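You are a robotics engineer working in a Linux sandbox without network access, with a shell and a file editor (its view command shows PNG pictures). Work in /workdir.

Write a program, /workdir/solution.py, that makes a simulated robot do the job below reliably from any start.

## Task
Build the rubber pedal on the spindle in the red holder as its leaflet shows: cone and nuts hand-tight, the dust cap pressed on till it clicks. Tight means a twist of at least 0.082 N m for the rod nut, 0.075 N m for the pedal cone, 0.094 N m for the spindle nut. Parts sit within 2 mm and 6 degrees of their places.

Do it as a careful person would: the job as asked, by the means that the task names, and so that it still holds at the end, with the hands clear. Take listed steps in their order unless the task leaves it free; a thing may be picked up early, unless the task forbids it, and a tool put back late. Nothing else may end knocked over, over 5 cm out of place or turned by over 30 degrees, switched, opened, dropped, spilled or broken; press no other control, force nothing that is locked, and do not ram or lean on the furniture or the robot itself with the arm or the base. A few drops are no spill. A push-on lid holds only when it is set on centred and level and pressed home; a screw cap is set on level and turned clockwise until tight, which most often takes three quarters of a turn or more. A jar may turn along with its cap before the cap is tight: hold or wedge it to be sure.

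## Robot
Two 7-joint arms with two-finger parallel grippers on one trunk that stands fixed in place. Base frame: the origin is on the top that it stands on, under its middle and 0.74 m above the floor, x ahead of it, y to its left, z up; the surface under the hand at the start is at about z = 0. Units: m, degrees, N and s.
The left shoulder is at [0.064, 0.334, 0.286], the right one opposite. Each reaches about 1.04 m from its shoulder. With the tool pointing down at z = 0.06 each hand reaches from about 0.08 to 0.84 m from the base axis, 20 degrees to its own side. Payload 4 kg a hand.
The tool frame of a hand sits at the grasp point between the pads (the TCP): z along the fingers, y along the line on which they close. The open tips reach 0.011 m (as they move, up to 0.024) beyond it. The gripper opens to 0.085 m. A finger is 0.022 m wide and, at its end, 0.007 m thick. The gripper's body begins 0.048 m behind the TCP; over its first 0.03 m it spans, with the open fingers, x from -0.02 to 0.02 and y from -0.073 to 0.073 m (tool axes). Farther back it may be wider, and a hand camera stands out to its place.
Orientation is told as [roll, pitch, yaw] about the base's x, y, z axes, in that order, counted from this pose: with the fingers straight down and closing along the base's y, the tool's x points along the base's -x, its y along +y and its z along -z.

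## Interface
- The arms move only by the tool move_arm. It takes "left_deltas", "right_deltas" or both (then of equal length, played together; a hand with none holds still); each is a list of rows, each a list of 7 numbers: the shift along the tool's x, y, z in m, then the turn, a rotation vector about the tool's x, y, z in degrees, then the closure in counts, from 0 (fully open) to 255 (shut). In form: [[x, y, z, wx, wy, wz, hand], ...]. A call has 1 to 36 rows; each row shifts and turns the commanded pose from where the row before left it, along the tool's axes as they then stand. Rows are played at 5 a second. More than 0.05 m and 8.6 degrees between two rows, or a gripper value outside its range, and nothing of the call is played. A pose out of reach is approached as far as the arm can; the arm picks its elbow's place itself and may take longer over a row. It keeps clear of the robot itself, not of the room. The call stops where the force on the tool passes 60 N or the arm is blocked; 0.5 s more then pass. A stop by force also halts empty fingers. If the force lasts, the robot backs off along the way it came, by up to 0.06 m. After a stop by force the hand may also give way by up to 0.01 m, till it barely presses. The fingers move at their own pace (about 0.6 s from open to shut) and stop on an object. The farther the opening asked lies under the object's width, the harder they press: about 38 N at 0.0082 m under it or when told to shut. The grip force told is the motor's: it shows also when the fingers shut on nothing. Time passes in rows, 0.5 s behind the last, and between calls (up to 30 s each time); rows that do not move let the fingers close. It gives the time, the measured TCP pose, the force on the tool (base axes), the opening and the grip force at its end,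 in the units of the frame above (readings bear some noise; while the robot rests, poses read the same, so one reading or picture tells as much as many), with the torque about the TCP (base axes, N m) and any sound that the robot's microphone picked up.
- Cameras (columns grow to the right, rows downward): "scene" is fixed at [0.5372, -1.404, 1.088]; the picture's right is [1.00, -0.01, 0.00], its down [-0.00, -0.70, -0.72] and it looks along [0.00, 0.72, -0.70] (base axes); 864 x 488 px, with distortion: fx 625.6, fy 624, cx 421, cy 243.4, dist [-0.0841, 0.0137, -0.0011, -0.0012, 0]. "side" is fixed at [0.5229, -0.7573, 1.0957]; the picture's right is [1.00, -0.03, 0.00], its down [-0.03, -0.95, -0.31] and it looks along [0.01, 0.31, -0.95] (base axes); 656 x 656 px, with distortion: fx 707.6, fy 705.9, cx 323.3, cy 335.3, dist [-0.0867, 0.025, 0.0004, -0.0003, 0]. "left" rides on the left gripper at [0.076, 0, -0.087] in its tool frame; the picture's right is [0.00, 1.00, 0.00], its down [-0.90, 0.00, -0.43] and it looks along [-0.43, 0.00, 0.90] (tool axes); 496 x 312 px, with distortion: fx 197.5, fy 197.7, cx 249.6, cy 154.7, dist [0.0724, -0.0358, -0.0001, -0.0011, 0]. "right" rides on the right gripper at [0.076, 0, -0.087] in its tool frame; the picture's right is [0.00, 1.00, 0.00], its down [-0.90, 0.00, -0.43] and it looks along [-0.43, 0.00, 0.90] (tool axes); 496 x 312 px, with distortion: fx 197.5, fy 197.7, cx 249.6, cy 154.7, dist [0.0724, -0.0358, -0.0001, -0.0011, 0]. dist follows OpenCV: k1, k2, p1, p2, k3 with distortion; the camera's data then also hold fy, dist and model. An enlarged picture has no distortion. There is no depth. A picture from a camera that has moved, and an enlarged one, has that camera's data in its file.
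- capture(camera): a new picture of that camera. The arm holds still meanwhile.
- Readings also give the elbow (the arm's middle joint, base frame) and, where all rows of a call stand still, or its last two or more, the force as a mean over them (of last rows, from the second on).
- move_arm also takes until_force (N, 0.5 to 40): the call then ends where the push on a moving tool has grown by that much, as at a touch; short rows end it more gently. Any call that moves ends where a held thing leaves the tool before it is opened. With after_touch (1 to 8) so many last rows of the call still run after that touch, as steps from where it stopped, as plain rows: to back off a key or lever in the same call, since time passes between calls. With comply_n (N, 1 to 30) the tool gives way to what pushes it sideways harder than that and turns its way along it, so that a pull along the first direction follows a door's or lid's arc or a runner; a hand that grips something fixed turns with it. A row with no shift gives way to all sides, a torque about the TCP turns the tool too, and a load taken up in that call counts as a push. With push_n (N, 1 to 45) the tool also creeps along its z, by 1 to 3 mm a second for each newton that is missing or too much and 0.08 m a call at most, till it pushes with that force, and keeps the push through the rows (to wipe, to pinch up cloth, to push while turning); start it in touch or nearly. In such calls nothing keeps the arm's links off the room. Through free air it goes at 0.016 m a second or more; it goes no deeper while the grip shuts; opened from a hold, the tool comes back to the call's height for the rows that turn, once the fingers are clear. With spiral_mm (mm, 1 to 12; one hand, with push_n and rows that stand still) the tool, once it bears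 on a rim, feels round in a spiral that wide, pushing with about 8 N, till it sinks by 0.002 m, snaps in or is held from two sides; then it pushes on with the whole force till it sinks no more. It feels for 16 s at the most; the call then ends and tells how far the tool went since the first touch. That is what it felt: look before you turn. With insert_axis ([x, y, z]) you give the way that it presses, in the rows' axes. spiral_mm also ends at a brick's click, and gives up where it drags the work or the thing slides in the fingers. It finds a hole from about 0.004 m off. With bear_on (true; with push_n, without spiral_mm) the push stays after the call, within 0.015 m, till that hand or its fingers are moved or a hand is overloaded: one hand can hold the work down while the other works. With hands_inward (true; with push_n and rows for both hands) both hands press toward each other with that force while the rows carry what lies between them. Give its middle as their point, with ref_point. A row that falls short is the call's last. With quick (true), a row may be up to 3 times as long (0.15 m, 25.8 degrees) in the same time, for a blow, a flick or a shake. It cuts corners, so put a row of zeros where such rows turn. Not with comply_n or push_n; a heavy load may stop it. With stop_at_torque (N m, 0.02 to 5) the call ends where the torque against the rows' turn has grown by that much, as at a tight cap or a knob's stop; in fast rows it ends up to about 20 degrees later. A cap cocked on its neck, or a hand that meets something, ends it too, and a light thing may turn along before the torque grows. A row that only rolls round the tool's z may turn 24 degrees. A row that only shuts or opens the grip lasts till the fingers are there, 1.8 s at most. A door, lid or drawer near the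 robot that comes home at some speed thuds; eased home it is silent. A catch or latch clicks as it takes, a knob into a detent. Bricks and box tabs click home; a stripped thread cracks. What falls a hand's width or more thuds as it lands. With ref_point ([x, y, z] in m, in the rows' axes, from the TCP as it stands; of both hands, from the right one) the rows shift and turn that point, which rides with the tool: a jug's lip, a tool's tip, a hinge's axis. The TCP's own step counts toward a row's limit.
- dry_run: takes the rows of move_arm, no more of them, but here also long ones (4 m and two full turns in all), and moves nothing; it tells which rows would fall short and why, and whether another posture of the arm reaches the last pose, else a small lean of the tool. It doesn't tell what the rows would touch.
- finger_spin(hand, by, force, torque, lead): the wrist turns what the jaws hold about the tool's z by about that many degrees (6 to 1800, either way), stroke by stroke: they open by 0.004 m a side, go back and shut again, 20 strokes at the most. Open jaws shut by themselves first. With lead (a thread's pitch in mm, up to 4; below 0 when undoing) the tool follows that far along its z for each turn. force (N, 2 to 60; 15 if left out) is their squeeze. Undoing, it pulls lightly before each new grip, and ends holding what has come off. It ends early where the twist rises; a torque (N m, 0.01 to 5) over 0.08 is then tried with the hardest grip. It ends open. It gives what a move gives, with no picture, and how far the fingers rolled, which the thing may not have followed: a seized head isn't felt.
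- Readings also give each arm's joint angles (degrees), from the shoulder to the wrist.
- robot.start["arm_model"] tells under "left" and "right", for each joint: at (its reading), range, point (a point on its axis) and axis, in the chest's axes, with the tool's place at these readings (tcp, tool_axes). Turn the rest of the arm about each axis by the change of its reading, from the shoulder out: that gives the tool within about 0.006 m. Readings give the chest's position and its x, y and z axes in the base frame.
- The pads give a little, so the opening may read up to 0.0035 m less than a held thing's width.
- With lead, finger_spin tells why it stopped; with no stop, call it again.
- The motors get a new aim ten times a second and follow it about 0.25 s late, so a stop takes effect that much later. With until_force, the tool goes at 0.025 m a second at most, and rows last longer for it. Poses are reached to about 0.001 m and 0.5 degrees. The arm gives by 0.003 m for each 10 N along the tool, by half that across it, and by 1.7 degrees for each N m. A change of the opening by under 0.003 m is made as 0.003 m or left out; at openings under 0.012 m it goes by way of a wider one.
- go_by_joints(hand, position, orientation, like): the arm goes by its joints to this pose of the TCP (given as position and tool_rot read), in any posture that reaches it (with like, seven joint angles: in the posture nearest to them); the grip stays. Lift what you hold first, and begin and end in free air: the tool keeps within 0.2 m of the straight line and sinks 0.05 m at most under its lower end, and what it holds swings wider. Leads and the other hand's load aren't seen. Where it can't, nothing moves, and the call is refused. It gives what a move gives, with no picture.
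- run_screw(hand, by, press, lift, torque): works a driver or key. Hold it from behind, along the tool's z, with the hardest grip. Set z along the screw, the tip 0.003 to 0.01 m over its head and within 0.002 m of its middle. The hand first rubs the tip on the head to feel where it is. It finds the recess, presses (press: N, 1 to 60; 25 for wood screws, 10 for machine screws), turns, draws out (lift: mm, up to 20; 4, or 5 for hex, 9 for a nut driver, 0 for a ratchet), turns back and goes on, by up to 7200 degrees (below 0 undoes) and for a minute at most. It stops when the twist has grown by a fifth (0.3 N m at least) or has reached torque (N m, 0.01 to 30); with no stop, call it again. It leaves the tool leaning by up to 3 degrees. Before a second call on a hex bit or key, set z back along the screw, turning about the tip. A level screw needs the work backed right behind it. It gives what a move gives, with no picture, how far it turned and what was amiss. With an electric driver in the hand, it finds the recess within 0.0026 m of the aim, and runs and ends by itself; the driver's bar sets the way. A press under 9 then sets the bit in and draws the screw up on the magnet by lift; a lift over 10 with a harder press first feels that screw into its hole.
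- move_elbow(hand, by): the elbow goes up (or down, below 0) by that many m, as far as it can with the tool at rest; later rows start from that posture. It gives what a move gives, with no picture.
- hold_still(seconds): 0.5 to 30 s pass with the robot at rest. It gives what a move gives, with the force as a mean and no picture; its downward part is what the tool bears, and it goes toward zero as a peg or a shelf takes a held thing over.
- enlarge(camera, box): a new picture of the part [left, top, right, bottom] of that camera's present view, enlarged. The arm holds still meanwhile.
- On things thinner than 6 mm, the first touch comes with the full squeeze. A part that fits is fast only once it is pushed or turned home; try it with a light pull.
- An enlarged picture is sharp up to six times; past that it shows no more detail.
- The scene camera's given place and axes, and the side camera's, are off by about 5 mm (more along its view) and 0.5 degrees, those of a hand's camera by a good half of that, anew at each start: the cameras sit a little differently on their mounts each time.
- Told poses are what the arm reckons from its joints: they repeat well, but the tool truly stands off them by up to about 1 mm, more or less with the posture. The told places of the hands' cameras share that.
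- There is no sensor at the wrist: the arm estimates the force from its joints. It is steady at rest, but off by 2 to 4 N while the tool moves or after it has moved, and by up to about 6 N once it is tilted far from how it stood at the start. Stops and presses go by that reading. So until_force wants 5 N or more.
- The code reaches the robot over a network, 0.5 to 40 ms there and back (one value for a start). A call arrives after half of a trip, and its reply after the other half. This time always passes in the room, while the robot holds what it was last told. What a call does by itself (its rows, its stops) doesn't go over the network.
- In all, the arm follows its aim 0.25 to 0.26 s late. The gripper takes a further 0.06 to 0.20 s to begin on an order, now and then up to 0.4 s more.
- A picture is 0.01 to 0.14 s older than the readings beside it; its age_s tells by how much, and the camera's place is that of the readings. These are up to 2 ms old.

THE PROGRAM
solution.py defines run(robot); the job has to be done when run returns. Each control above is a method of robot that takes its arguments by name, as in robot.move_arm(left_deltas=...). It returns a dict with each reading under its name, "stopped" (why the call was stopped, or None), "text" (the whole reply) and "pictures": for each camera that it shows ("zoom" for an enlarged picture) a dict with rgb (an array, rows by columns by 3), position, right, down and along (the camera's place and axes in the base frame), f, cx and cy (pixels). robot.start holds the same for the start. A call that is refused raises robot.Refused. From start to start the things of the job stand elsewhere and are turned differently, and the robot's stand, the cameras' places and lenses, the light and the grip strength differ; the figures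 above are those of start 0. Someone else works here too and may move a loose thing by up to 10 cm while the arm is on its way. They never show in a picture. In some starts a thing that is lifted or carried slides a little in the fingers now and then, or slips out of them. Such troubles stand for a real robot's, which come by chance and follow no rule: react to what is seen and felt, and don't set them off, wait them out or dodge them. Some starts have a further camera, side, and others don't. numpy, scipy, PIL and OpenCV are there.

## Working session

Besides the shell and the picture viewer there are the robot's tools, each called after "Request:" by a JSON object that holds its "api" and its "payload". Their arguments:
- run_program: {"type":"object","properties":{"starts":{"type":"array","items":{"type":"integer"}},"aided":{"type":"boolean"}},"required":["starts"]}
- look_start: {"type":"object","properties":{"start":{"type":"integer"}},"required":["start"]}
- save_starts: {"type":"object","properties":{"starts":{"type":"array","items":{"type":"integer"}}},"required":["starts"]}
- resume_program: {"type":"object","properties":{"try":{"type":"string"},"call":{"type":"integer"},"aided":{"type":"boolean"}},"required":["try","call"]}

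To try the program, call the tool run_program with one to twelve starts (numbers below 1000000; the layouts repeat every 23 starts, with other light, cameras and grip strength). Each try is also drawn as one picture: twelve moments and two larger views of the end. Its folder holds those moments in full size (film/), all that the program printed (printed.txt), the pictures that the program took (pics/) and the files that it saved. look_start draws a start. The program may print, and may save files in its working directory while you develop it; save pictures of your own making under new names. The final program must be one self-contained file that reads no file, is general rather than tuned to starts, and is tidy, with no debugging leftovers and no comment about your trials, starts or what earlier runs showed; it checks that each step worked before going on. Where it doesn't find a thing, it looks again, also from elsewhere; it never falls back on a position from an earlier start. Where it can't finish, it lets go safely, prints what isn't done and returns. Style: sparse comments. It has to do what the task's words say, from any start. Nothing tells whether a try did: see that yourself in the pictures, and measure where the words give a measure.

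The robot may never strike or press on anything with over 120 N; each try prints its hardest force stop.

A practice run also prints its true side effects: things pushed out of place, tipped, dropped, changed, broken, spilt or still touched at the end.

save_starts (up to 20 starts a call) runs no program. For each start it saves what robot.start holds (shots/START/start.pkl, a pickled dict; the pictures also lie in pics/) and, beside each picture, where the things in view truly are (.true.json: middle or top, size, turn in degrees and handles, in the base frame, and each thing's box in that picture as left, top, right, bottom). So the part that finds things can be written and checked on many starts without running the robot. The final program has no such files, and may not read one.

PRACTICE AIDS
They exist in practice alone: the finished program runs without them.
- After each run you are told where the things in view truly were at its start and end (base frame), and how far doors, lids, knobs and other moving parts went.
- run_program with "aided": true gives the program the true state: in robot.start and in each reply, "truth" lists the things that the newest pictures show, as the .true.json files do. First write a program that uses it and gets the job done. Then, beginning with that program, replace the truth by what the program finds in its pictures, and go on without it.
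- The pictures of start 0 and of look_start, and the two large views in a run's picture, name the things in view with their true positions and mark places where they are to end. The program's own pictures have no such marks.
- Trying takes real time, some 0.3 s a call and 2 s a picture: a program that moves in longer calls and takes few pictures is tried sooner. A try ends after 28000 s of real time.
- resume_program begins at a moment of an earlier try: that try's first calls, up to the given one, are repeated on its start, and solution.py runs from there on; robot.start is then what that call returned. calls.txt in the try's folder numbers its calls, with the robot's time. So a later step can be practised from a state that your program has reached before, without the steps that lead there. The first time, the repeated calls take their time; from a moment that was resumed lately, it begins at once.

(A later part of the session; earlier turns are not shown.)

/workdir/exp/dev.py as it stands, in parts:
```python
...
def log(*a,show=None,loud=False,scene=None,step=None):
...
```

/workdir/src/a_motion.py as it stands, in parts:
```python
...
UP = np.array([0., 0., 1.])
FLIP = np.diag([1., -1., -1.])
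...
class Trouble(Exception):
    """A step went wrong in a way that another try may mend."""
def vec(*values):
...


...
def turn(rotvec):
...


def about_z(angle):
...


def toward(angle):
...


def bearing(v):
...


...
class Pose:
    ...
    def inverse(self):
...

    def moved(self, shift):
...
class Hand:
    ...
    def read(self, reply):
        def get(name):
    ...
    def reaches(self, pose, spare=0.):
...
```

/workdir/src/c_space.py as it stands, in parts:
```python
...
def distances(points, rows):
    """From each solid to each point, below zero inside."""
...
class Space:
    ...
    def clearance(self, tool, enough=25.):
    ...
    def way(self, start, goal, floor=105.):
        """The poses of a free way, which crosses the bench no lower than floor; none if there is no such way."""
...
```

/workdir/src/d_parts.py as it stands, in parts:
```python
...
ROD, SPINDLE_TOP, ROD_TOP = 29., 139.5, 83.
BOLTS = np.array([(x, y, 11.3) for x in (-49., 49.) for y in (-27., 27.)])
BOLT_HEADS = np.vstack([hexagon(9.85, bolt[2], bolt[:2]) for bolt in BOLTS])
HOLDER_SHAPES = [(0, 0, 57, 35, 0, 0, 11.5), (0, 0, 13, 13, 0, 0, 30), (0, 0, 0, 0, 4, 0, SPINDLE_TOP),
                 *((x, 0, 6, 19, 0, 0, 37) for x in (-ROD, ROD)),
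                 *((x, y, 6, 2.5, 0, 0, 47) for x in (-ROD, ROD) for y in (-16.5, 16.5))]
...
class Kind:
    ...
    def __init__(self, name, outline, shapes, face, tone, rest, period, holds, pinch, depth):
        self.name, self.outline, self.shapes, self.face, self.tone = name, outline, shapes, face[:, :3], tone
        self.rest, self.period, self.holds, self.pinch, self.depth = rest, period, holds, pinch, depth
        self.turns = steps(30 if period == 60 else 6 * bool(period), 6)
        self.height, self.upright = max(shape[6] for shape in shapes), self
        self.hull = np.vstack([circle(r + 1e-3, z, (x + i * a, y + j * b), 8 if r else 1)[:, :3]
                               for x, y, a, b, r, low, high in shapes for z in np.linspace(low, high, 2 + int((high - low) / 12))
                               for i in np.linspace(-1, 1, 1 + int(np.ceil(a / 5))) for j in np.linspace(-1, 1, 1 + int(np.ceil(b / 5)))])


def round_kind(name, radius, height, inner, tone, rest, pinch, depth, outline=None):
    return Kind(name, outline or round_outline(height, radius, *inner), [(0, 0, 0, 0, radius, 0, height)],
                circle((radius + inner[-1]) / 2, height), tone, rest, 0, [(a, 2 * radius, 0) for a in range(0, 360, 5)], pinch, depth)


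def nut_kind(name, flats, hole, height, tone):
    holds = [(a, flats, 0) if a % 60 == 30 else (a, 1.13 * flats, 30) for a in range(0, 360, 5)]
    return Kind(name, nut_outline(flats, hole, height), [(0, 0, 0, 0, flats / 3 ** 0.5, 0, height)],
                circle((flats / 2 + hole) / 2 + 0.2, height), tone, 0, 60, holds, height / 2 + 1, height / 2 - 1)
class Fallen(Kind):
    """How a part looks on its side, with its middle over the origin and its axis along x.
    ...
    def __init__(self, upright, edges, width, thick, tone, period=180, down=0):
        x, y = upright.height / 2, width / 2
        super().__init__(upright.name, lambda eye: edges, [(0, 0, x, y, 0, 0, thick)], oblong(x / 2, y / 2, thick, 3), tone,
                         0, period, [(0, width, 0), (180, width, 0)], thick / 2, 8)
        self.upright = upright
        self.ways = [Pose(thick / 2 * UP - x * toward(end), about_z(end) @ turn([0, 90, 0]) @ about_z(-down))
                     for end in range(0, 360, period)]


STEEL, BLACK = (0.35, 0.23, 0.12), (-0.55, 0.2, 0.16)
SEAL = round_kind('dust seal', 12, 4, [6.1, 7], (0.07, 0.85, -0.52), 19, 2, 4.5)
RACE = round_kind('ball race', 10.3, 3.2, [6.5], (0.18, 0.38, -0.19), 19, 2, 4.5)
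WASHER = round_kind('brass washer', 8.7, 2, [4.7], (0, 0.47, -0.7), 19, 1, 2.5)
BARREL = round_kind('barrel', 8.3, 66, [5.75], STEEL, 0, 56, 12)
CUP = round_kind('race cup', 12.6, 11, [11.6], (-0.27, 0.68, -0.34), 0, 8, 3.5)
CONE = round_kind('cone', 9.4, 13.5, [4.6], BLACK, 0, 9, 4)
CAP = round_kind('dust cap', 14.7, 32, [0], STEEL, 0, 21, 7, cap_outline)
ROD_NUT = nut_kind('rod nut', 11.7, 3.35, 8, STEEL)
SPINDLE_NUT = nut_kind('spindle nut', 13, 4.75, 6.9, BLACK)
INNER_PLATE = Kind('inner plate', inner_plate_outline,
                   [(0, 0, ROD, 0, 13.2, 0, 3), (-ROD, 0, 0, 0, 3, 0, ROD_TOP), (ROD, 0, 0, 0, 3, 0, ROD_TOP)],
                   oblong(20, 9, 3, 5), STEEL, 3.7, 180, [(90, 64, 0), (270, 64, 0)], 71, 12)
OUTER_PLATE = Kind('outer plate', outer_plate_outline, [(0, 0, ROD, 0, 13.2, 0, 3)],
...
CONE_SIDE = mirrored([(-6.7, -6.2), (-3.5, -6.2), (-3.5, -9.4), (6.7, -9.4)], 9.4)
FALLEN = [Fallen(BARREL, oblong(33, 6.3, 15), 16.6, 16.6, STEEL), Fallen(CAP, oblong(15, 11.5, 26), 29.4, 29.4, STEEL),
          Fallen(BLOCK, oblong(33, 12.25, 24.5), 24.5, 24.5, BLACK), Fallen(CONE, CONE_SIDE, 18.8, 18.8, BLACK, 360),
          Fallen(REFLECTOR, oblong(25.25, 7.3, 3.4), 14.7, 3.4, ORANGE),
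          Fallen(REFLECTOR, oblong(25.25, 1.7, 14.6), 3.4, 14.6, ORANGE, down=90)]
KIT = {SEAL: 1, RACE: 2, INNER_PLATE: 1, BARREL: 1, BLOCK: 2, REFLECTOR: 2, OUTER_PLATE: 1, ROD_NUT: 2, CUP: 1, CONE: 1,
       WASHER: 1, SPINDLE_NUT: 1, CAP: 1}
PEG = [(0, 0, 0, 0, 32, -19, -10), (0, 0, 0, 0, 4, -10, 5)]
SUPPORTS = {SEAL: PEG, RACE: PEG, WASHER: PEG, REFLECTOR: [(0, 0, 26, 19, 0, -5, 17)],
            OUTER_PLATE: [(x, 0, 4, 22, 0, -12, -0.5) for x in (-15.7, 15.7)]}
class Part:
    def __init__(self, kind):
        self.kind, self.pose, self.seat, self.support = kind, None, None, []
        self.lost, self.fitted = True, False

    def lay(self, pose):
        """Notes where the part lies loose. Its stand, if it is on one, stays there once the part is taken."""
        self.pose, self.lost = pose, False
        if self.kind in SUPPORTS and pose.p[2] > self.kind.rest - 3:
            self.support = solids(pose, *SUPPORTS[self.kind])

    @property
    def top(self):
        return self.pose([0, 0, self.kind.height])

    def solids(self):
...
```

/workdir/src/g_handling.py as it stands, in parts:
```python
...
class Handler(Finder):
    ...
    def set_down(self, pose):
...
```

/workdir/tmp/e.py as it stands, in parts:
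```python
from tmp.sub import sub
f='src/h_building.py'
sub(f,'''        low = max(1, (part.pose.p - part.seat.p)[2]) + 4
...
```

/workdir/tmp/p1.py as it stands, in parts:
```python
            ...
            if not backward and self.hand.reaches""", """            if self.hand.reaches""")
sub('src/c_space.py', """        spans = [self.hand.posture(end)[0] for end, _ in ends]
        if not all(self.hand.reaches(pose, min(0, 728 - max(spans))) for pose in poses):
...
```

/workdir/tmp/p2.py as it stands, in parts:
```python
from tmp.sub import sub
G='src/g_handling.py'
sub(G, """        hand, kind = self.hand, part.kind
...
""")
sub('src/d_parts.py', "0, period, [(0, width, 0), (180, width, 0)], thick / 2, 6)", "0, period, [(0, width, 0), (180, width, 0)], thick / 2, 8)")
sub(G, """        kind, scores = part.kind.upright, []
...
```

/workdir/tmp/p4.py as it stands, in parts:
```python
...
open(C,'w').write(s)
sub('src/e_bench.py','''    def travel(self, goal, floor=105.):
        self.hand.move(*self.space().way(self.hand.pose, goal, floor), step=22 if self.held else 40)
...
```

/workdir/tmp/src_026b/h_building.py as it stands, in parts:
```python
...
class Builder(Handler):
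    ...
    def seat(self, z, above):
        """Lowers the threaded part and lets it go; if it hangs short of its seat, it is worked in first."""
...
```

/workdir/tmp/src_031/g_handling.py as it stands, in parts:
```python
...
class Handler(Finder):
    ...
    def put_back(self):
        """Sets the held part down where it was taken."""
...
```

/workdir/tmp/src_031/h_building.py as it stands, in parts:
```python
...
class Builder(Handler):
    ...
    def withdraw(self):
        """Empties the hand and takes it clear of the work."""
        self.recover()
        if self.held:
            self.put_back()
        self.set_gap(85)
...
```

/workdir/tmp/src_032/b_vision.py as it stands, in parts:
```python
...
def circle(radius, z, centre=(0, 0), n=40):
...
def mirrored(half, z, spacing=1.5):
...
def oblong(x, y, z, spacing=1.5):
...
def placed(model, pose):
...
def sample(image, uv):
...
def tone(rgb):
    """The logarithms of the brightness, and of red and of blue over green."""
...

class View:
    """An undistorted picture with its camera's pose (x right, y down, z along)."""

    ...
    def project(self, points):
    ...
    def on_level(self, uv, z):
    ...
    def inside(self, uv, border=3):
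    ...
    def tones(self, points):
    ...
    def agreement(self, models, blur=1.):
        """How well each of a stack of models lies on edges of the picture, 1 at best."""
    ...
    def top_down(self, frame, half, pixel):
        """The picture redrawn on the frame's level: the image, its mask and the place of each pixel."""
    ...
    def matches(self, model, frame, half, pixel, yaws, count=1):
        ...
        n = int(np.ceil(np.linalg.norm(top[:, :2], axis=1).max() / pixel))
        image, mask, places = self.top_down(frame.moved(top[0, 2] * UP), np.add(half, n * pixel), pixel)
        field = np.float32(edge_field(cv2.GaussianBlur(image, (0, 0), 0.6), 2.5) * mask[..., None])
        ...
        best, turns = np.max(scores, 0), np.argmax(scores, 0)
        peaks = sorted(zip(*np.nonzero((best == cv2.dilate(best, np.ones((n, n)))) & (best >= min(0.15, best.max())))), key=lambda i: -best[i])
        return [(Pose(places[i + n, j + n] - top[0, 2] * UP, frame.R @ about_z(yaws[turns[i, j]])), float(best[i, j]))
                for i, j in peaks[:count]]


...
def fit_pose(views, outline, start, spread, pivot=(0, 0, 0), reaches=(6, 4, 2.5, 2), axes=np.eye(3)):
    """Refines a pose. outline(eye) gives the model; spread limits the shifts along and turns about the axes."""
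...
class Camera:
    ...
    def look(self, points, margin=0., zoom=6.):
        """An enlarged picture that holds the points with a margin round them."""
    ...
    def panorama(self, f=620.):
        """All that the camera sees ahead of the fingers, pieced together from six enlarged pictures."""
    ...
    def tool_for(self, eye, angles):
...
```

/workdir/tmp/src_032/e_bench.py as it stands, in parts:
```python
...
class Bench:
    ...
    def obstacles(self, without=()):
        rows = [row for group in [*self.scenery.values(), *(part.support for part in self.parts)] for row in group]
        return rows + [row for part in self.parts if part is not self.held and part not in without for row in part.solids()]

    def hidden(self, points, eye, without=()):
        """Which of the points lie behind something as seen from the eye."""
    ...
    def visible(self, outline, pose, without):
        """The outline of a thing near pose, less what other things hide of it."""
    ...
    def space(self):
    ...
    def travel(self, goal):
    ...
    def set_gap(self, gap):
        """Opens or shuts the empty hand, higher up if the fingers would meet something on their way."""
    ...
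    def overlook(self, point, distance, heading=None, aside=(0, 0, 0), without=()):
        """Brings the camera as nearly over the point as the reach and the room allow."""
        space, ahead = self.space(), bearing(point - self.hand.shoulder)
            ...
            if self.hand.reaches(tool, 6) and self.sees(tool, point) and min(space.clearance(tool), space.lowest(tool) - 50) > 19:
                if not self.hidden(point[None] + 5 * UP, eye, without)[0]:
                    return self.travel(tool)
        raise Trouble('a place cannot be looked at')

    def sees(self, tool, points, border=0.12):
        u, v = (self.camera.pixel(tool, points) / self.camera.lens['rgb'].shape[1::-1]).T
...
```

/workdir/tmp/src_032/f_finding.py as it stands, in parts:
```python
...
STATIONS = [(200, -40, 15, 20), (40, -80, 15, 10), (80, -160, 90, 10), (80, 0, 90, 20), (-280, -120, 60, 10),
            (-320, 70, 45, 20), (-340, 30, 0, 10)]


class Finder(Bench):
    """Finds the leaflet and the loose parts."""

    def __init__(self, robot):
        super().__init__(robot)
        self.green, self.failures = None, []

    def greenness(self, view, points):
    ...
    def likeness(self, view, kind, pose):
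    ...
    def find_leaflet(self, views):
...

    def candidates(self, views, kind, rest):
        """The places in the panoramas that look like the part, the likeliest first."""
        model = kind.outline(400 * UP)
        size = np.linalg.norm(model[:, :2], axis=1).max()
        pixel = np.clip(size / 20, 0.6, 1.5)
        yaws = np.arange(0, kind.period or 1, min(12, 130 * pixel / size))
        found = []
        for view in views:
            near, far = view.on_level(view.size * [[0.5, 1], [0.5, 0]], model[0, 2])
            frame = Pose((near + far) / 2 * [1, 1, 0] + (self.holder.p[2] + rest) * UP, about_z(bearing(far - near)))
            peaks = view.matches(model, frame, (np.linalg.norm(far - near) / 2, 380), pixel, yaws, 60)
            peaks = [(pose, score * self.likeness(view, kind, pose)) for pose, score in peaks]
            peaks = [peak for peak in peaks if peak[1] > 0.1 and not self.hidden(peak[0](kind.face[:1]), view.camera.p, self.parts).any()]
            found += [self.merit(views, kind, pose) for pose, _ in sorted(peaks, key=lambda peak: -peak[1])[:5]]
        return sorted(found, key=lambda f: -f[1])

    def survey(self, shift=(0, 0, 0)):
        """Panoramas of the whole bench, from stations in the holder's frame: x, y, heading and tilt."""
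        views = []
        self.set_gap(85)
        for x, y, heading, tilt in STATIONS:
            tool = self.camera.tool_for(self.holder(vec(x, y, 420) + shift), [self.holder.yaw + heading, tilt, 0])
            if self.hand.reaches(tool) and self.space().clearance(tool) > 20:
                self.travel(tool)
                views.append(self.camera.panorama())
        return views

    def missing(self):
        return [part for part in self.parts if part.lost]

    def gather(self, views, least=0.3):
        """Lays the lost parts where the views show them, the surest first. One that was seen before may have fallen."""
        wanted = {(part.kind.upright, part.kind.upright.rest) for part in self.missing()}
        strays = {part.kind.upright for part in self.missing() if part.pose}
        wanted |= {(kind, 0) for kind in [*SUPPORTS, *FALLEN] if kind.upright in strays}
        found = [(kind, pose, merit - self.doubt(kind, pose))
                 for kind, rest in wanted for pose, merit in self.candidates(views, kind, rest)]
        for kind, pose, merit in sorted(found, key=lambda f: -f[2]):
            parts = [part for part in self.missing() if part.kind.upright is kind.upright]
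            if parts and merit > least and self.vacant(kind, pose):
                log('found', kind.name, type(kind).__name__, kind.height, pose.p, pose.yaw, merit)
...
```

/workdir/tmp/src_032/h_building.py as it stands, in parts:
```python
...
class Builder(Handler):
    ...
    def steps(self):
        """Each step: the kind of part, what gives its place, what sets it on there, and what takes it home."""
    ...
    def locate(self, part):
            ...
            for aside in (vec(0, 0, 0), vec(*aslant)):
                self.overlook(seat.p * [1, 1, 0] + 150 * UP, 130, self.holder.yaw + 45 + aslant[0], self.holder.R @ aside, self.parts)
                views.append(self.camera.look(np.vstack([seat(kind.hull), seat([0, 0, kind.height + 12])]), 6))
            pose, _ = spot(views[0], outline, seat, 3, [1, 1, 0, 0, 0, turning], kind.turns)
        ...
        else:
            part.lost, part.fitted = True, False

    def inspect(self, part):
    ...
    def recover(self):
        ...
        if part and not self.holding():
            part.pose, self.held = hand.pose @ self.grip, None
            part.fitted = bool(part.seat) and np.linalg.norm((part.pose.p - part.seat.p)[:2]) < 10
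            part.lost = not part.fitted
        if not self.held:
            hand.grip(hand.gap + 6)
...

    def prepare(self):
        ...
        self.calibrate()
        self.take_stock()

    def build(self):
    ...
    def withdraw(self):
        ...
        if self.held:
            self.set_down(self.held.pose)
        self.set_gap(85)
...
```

View /workdir/tmp/m1.png

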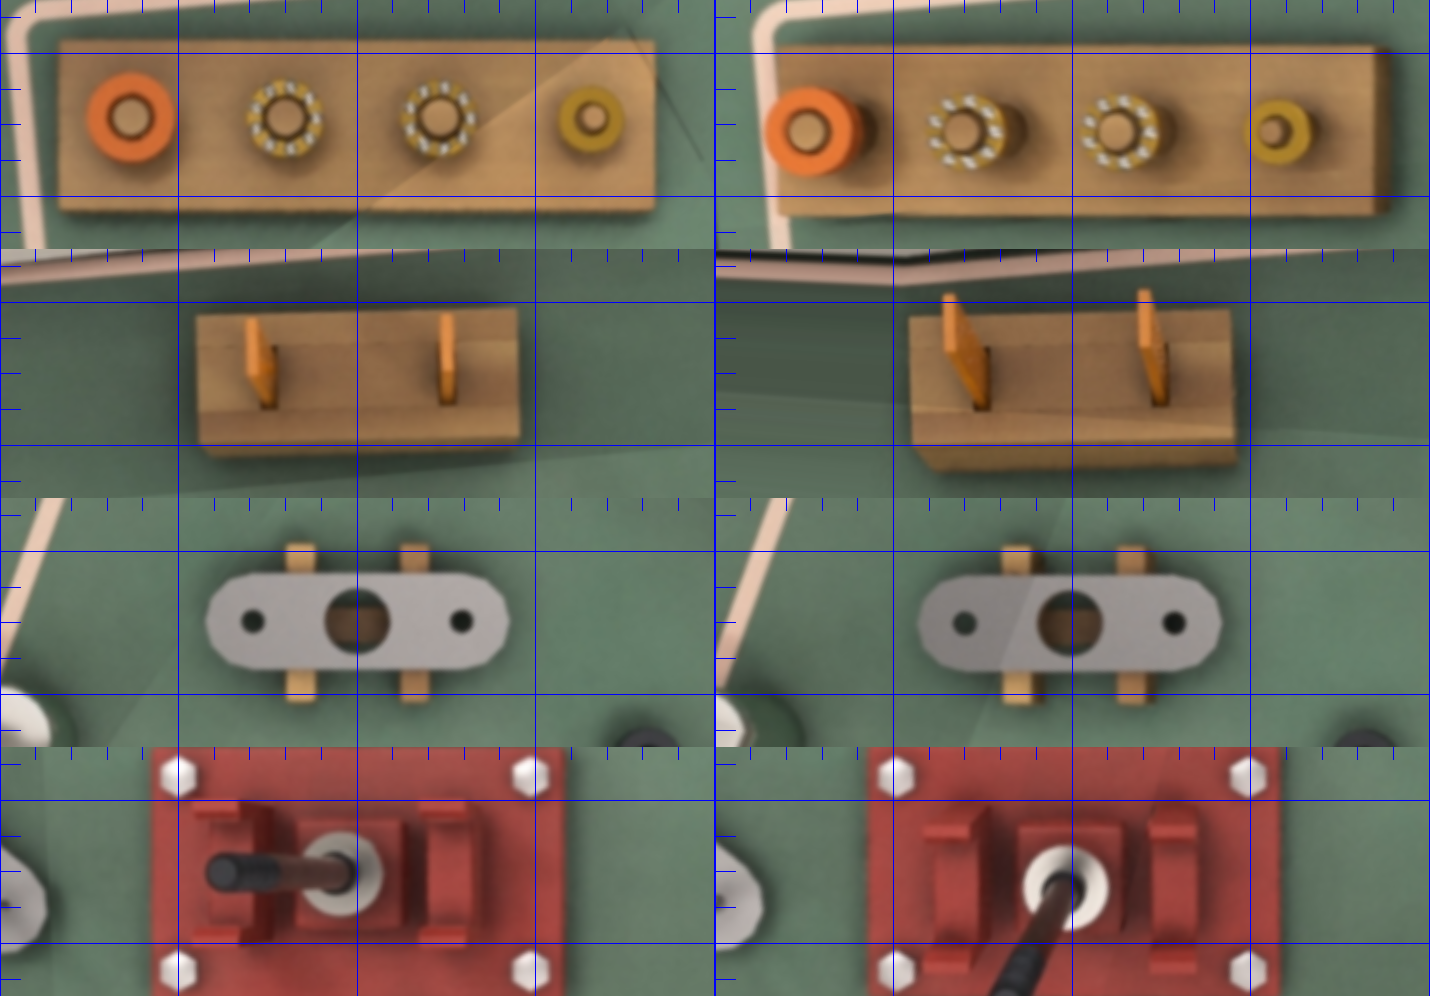

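```bash
cd /workdir && cp -r src tmp/src_033 && cat > tmp/p3.py <<'EOF'
from tmp.sub import sub
B,C,D,E,F,G,H=('src/b_vision.py','src/c_space.py','src/d_parts.py','src/e_bench.py','src/f_finding.py','src/g_handling.py','src/h_building.py')
# vision
sub(B,"self.top_down(frame.moved(top[0, 2] * UP), np.add(half, n * pixel), pixel)","self.top_down(frame @ Pose(top[0, 2] * UP), np.add(half, n * pixel), pixel)")
sub(B,"""        peaks = sorted(zip(*np.nonzero((best == cv2.dilate(best, np.ones((n, n)))) & (best >= min(0.15, best.max())))), key=lambda i: -best[i])
        return [(Pose(places[i + n, j + n] - top[0, 2] * UP, frame.R @ about_z(yaws[turns[i, j]])), float(best[i, j]))
                for i, j in peaks[:count]]
""","""        return [(Pose(places[i + n, j + n] - top[0, 2] * frame.R[:, 2], frame.R @ about_z(yaws[turns[i, j]])), float(best[i, j]))
                for i, j in summits(best, n, min(0.15, best.max()))[:count]]
""")
sub(B,"""class View:
""","""def summits(scores, apart, least):
    \"\"\"The rows and columns of the peaks, the highest first.\"\"\"
    peaks = (scores == cv2.dilate(scores, np.ones((apart, apart)))) & (scores >= least)
    return sorted(zip(*np.nonzero(peaks)), key=lambda i: -scores[i])


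class View:
""")
# parts
sub(D,"HOLDER_SHAPES = [(0, 0, 57, 35, 0, 0, 11.5), (0, 0, 13, 13, 0, 0, 30), (0, 0, 0, 0, 4, 0, SPINDLE_TOP),\n",
 "HOLDER_SHAPES = [(0, 0, 57, 35, 0, 0, 8), (0, 0, 13, 13, 0, 0, 30), (0, 0, 0, 0, 4, 0, SPINDLE_TOP),\n                 *((x, y, 0, 0, 5.7, 0, z) for x, y, z in BOLTS),\n")
sub(D,"""        self.height, self.upright = max(shape[6] for shape in shapes), self
""","""        self.height, self.upright, self.plan = max(shape[6] for shape in shapes), self, outline(400 * UP)
        self.radius = np.linalg.norm(self.plan[:, :2], axis=1).max()
""")
sub(D,"""for j in np.linspace(-1, 1, 1 + int(np.ceil(b / 5)))])
""","""for j in np.linspace(-1, 1, 1 + int(np.ceil(b / 5)))])

    def pinches(self, way):
        \"\"\"Each hold with the point where the pads bear, for the part turned that way.\"\"\"
        return [(self.pinch * UP, *hold) for hold in self.holds]

    def matches(self, view, frame, half, finest, count=1):
        pixel = np.clip(self.radius / 20, finest, 1.5)
        yaws = np.arange(0, self.period or 1, min(12, 130 * pixel / self.radius))
        return view.matches(self.plan, frame, half, pixel, yaws, count)
""")
sub(D,"""        super().__init__(upright.name, lambda eye: edges, [(0, 0, x, y, 0, 0, thick)], oblong(x / 2, y / 2, thick, 3), tone,
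                         0, period, [(0, width, 0), (180, width, 0)], thick / 2, 8)
""","""        holds = [(0, width, 10), (180, width, 10), (90, 2 * x, 25), (270, 2 * x, 25)]
        super().__init__(upright.name, lambda eye: edges, [(0, 0, x, y, 0, 0, thick)], oblong(x / 2, y / 2, thick, 3), tone,
                         0, period, holds, thick / 2, 8)
""")
sub(D,"""                     for end in range(0, 360, period)]
""","""                     for end in range(0, 360, period)]

    def pinches(self, way):
        return [(way(self.upright.pinch * UP), heading, width, 0) for heading, width, _ in self.holds[:2]] + super().pinches(way)


class Inverted(Kind):
    \"\"\"How a round part looks that stands on its top. It is only taken so aslant that the hand can lay it on its side.\"\"\"
    tilts = (-40, 50, 55, 60)

    def __init__(self, upright, rings, pinch):
        edges = np.vstack([circle(radius, z) for radius, z in rings])
        super().__init__(upright.name, lambda eye: edges, upright.shapes, circle((rings[0][0] + rings[1][0]) / 2, rings[0][1]),
                         upright.tone, 0, 0, upright.holds, pinch, 14)
        self.upright, self.ways = upright, [Pose(upright.height * UP, FLIP)]
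""")
sub(D,"""FALLEN = [Fallen(BARREL""","""CUP_SIDE = mirrored([(-5.5, -8.6), (-2.5, -8.6), (-2.5, -12.6), (5.5, -12.6)], 12.6)
FALLEN = [Fallen(BARREL""")
sub(D,"""ORANGE, down=90)]
""","""ORANGE, down=90),
          Fallen(CUP, CUP_SIDE, 25.2, 25.2, CUP.tone, 360)]
UPSET = FALLEN + [Inverted(CONE, [(6.2, 13.5), (4.6, 13.5), (9.4, 10.2)], 8), Inverted(CUP, [(8.6, 11), (4.6, 11), (12.6, 8)], 6),
                  Inverted(CAP, [(14.7, 32), (13.3, 32)], 18)]
""")
sub(D,"PEG = [(0, 0, 0, 0, 32, -19, -10), (0, 0, 0, 0, 4, -10, 5)]","PEG = [(0, 0, 21.5, 24, 0, -19, -9), (0, 0, 0, 0, 6.5, -9, -0.5), (0, 0, 0, 0, 4, -0.5, 5)]")
sub(D,"REFLECTOR: [(0, 0, 26, 19, 0, -5, 17)]","REFLECTOR: [(0, 0, 25, 18.5, 0, -5, 17)]")
sub(D,"""        self.kind, self.pose, self.seat, self.support = kind, None, None, []
        self.lost, self.fitted = True, False

    def lay(self, pose):
        \"\"\"Notes where the part lies loose. Its stand, if it is on one, stays there once the part is taken.\"\"\"
        self.pose, self.lost = pose, False
        if self.kind in SUPPORTS and pose.p[2] > self.kind.rest - 3:
            self.support = solids(pose, *SUPPORTS[self.kind])

    @property
    def top(self):
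        return self.pose([0, 0, self.kind.height])
""","""        self.kind, self.pose, self.way, self.seat, self.home = kind, None, None, None, None
        self.lost, self.stray, self.fitted = True, False, False

    def lay(self, kind, pose, way=None):
        \"\"\"Notes how the part lies loose. Its stand, if it is on one, stays there once the part is taken.\"\"\"
        self.kind, self.pose, self.way, self.lost = kind, pose, way, False
        if self.on_stand():
            self.home = pose

    def on_stand(self):
        return self.kind in SUPPORTS and abs(self.pose.p[2] - self.kind.rest) < 2.5 and self.pose.lean < 3

    def lose(self):
        self.lost, self.stray, self.fitted = True, True, False

    @property
    def top(self):
        return self.pose([0, 0, self.kind.height])

    def support(self):
        return solids(self.home, *SUPPORTS[self.kind.upright]) if self.home else []
""")
# bench
sub(E,"*(part.support for part in self.parts)","*(part.support() for part in self.parts)")
sub(E,'''"""Brings the camera as nearly over the point as the reach and the room allow."""''','''"""Brings the camera as nearly over the point as the reach and the room allow; tells whether it could."""''')
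sub(E,"""                if not self.hidden(point[None] + 5 * UP, eye, without)[0]:
                    return self.travel(tool)
        raise Trouble('a place cannot be looked at')
""","""                if not self.hidden(point[None] + 5 * UP, eye, without)[0]:
                    self.travel(tool)
                    return True
        return False
""")
sub(H,"""                self.overlook(seat.p * [1, 1, 0] + 150 * UP, 130, self.holder.yaw + 45 + aslant[0], self.holder.R @ aside, self.parts)
""","""                if not self.overlook(seat.p * [1, 1, 0] + 150 * UP, 130, self.holder.yaw + 45 + aslant[0], self.holder.R @ aside, self.parts):
                    raise Trouble('the pedal cannot be looked at')
""")
sub(H,"""            part.lost, part.fitted = True, False
""","""            part.lose()
""")
sub(H,"""            part.pose, self.held = hand.pose @ self.grip, None
            part.fitted = bool(part.seat) and np.linalg.norm((part.pose.p - part.seat.p)[:2]) < 10
            part.lost = not part.fitted
""","""            part.pose, part.fitted, self.held = hand.pose @ self.grip, True, None
            if not part.seat or np.linalg.norm((part.pose.p - part.seat.p)[:2]) > 10:
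                part.lose()
""")
sub(H,"""        self.take_stock()
""","""        self.take_stock()
""")
sub(H,"self.set_down(self.held.pose)","self.put_back()")
s=open(F).read(); i=s.index("    def candidates(self")
s=s[:i]+'''    def candidates(self, views, kind, rest):
        """The places in the panoramas that look like the part, the likeliest first."""
        found = []
        for view in views:
            near, far = view.on_level(view.size * [[0.5, 1], [0.5, 0]], kind.plan[0, 2])
            frame = Pose((near + far) / 2 * [1, 1, 0] + (self.holder.p[2] + rest) * UP, about_z(bearing(far - near)))
            peaks = kind.matches(view, frame, (np.linalg.norm(far - near) / 2, 380), 0.6, 60)
            peaks = [(pose, score * self.likeness(view, kind, pose)) for pose, score in peaks]
            peaks = [peak for peak in peaks if peak[1] > 0.1 and not self.hidden(peak[0](kind.face[:1]), view.camera.p, self.parts).any()]
            found += [self.merit(views, kind, pose) for pose, _ in sorted(peaks, key=lambda peak: -peak[1])[:5]]
        return sorted(found, key=lambda f: -f[1])

    def survey(self, shift=(0, 0, 0)):
        """Panoramas of the whole bench, from stations in the holder's frame: x, y, heading and tilt."""
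        views = []
        self.set_gap(85)
        for x, y, heading, tilt in STATIONS:
            tool = self.camera.tool_for(self.holder(vec(x, y, 420) + shift), [self.holder.yaw + heading, tilt, 0])
            if self.hand.reaches(tool, 12 * any(shift)) and self.space().clearance(tool) > 20:
                self.travel(tool)
                views.append(self.camera.panorama())
        return views

    def missing(self):
        return [part for part in self.parts if part.lost]

    def gather(self, views, least):
        """Lays the lost parts where the views show them, the surest first. A stray one may have fallen over."""
        wanted = {(part.kind.upright, part.kind.upright.rest) for part in self.missing()}
        wanted |= {(kind, 0) for part in self.missing() if part.stray for kind in looks(part.kind)}
        found = [(kind, pose, merit - self.doubt(pose)) for kind, rest in wanted for pose, merit in self.candidates(views, kind, rest)]
        for kind, pose, merit in sorted(found, key=lambda f: -f[2]):
            parts = [part for part in self.missing() if part.kind.upright is kind.upright]
            if parts and merit > least and self.vacant(kind, pose, self.parts, self.scenery['holder']):
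                log('found', kind.name, type(kind).__name__, kind.height, pose.p, pose.yaw, merit)
                parts[0].lay(kind, pose)

    def doubt(self, pose):
        failures = sum(np.linalg.norm((pose.p - place)[:2]) < 7 for place in self.failures)
        return 0.2 * failures + max(0, np.linalg.norm(pose.p - self.holder.p) - 330) / 1000

    def vacant(self, kind, pose, parts, scenery=()):
        footprints = np.array([*scenery, *(row for part in parts for row in part.solids())])
        footprints[:, 14] = 200
        return distances(pose(kind.face), footprints).min() > 0

    def give_up_on(self, part):
        """The part is not where, or not how, it seemed to lie."""
        self.failures.append(part.pose.p)
        part.lose()

    def take_stock(self):
        for shift in SHIFTS:
            views = self.survey(shift)
            if not self.first_views:
                self.first_views = views
                self.find_leaflet(views)
            self.gather(views, 0.3)
            if not self.missing():
                break
        else:
            raise Trouble('not found: ' + ', '.join(part.kind.name for part in self.missing()))
        rings = [part for part in self.parts if SUPPORTS.get(part.kind) is PEG]
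        board = max((a.pose.p - b.pose.p for a in rings for b in rings), key=np.linalg.norm)
        for part in rings:
            part.lay(part.kind, Pose(part.pose.p, about_z(bearing(board))))

    def changes(self, before, now):
        """Where a panorama shows something that the one before did not, and where no known part accounts for that."""
        places = now.on_level(np.dstack(np.meshgrid(*map(np.arange, now.size))), self.holder.p[2])
        old, new, near = before.tones(places), tone(now.image), np.ones((5, 5))
        off = np.maximum(np.maximum(cv2.erode(old, near) - new, new - cv2.dilate(old, near)), 0)
        changed = np.minimum(((off / [0.6, 0.1, 0.1]) ** 2).sum(2), 1) * (1 - self.greenness(now, places))
        known = np.zeros(changed.shape, np.uint8)
        for part in self.parts:
            for kind, pose in ((part.kind, part.pose), (part.kind.upright, part.home)):
                if pose and not part.lost and now.inside(now.project(pose(kind.hull))).any():
                    cv2.fillConvexPoly(known, cv2.convexHull(np.int32(now.project(pose(kind.hull)))), 1)
        free = np.float32(1 - cv2.dilate(known, np.ones((7, 7))))
        return np.float32(changed * free), free

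    def arrivals(self, views, radius):
        """The places to which something of that size has come since the first survey, the plainest first."""
        grid = self.holder(np.stack(np.meshgrid(steps(480, 3), np.arange(-330, 200, 3), (3, 11, 19), indexing='ij'), -1))
        votes, voters = np.zeros((2, *grid.shape[:3]))
        for before, now in itertools.product(self.first_views, views):
            if np.linalg.norm(before.camera.p - now.camera.p) < 10:
                uv = now.project(grid)
                changed, free = (sample(cv2.GaussianBlur(mask, (0, 0), max(5, radius / 2)), uv) for mask in self.changes(before, now))
                votes, voters = votes + changed * now.inside(uv, 8), voters + free * now.inside(uv, 8)
        scores = votes / (voters + 0.7)
        log('arrivals', [(round(scores[i].max(), 2), self.holder.inverse()(grid[i][scores[i].argmax()]).round()) for i in summits(scores.max(2), 11, 0.1)[:8]])
        return [grid[i][scores[i].argmax()] for i in summits(scores.max(2), 11, 0.15)[:6]]

    def leaning_poses(self, views, kind, point, others):
        """The poses, level or leaning, in which the views show a part with its top near the point. Each with its merit."""
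        top, half, starts = kind.plan[0, 2] * UP, 8 + kind.radius / 2, []
        for lean, side in [(0, 0), *itertools.product(range(14, 75 if kind.radius < 15 else 45, 14), range(0, 360, 30))]:
            R = turn(lean * toward(side))
            starts += kind.matches(views[0], Pose(point - R @ top, R), (half, half), 0.4)
        for pose, _ in [starts[0], *sorted(starts[1:], key=lambda start: -start[1])[:10]]:
            outline, ray = self.visible(kind.outline, pose, others), views[0].camera.p - pose(top)
            shifts = steps(16, 0.5)[:, None] * np.r_[ray / np.linalg.norm(ray), 0, 0, 0]
            models = [placed(outline(pose.inverse()(view.camera.p)), pose) for view in views]
            scores = sum(view.agreement(model + shifts[:, None], 3.) for view, model in zip(views, models))
            pose, _ = fit_pose(views, outline, pose.moved(shifts[scores.argmax(), :3]), [1, 1, 2, 6, 6, 4], top, (9, 6, 4, 2.5, 2))
            fit = np.mean([view.agreement(placed(outline(pose.inverse()(view.camera.p)), pose)) for view in views])
            if pose(kind.hull)[:, 2].min() > self.holder.p[2] - 3 and self.vacant(kind, pose, [p for p in self.parts if p not in others], [self.scenery['holder'][1]]):
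                yield fit * max(self.likeness(view, kind, pose) for view in views) ** 0.3, kind, pose

    def examine(self, part, point):
        """Looks from three sides for a stray part at the point, where it may lean or lie on something.

        Returns the view from above if it is there.
        """
        kinds = [kind for kind in looks(part.kind) if kind.plan[0, 2] < LOW]
        views = []
        for aside in ((0, 0, 0), (-70, -60, -20), (70, -60, -20)):
            if self.overlook(point, 185, aside=self.holder.R @ aside, without=[part]):
                views.append(self.camera.look(point, 1.4 * max(kind.radius for kind in kinds) + 12))
        found = [f for kind in kinds for f in self.leaning_poses(views, kind, point, [part])] if len(views) > 1 else []
        merit, kind, pose = max(found, key=lambda f: f[0], default=(0, None, None))
        if kind: log('examine', kind.name, type(kind).__name__, self.holder.inverse()(pose.p), pose.lean, merit, {type(k).__name__: round(max([f[0] for f in found if f[1] is k], default=0), 2) for k in kinds}, len(views), show=(views[0], kind.outline, pose))
        if merit < 0.4:
            return None
        part.lay(kind, pose if pose.lean > 5 else Pose(pose.p, about_z(pose.yaw)), part.way if kind is part.kind else None)
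        return views[0]

    def find_again(self, part):
        """Looks for a part that is not where it was: first round that place, then all over the bench."""
        place, near = part.pose.p * [1, 1, 0], []
        out = toward(bearing(place - self.hand.shoulder))
        self.set_gap(85)
        for ahead in (-60, 0, 60):
            if self.overlook(place + ahead * out + 70 * UP, 300, aside=-70 * out, without=self.parts):
                near.append(self.camera.panorama())
        self.gather(near, 0.5)
        for shift in SHIFTS:
            if not part.lost:
                return
            views = self.survey(shift)
            self.gather(near + views, 0.5)
            if part.lost and not any(self.examine(part, point) for point in self.arrivals(views, part.kind.upright.radius)):
                self.gather(near + views, 0.3)
        if part.lost:
            raise Trouble(f'the {part.kind.name} was not found again')
'''
s=s.replace("""(-340, 30, 0, 10)]
""","""(-340, 30, 0, 10)]
SHIFTS = ((0, 0, 0), (-50, -40, -50), (40, -30, -30))
LOW = 35


def looks(kind):
    \"\"\"All the ways in which a part of that name may look.\"\"\"
    return [kind.upright, *(other for other in UPSET if other.upright is kind.upright)]
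""").replace("self.green, self.failures = None, []","self.green, self.first_views, self.failures = None, [], []")
open(F,'w').write(s)
EOF
./py tmp/p3.py && grep -n "support\|\.lay(" src/*.py exp/dev.py
```

```text
src/d_parts.py:219:    def support(self):
src/e_bench.py:33:        rows = [row for group in [*self.scenery.values(), *(part.support() for part in self.parts)] for row in group]
src/f_finding.py:106:                parts[0].lay(kind, pose)
src/f_finding.py:136:            part.lay(part.kind, Pose(part.pose.p, about_z(bearing(board))))
src/f_finding.py:196:        part.lay(kind, pose if pose.lean > 5 else Pose(pose.p, about_z(pose.yaw)), part.way if kind is part.kind else None)
src/g_handling.py:46:            part.lay(pose)
exp/dev.py:42:    pickle.dump(dict(calls=CALLS[0],corr=pk(job.camera.correction),holder=pk(job.holder),scenery=job.scenery,told=pk(job.camera.told),parts=[(f'fallen{FALLEN.index(p.kind)}' if p.kind in FALLEN else p.kind.name,pk(p.pose),p.fitted,p.support) for p in job.parts],green=job.green,
exp/dev.py:54:        q=Part(KINDS[n]); q.lay(Pose(*p)); q.fitted=f; q.support=sup; q.seat=q.pose if f else None; job.parts.append(q)
```

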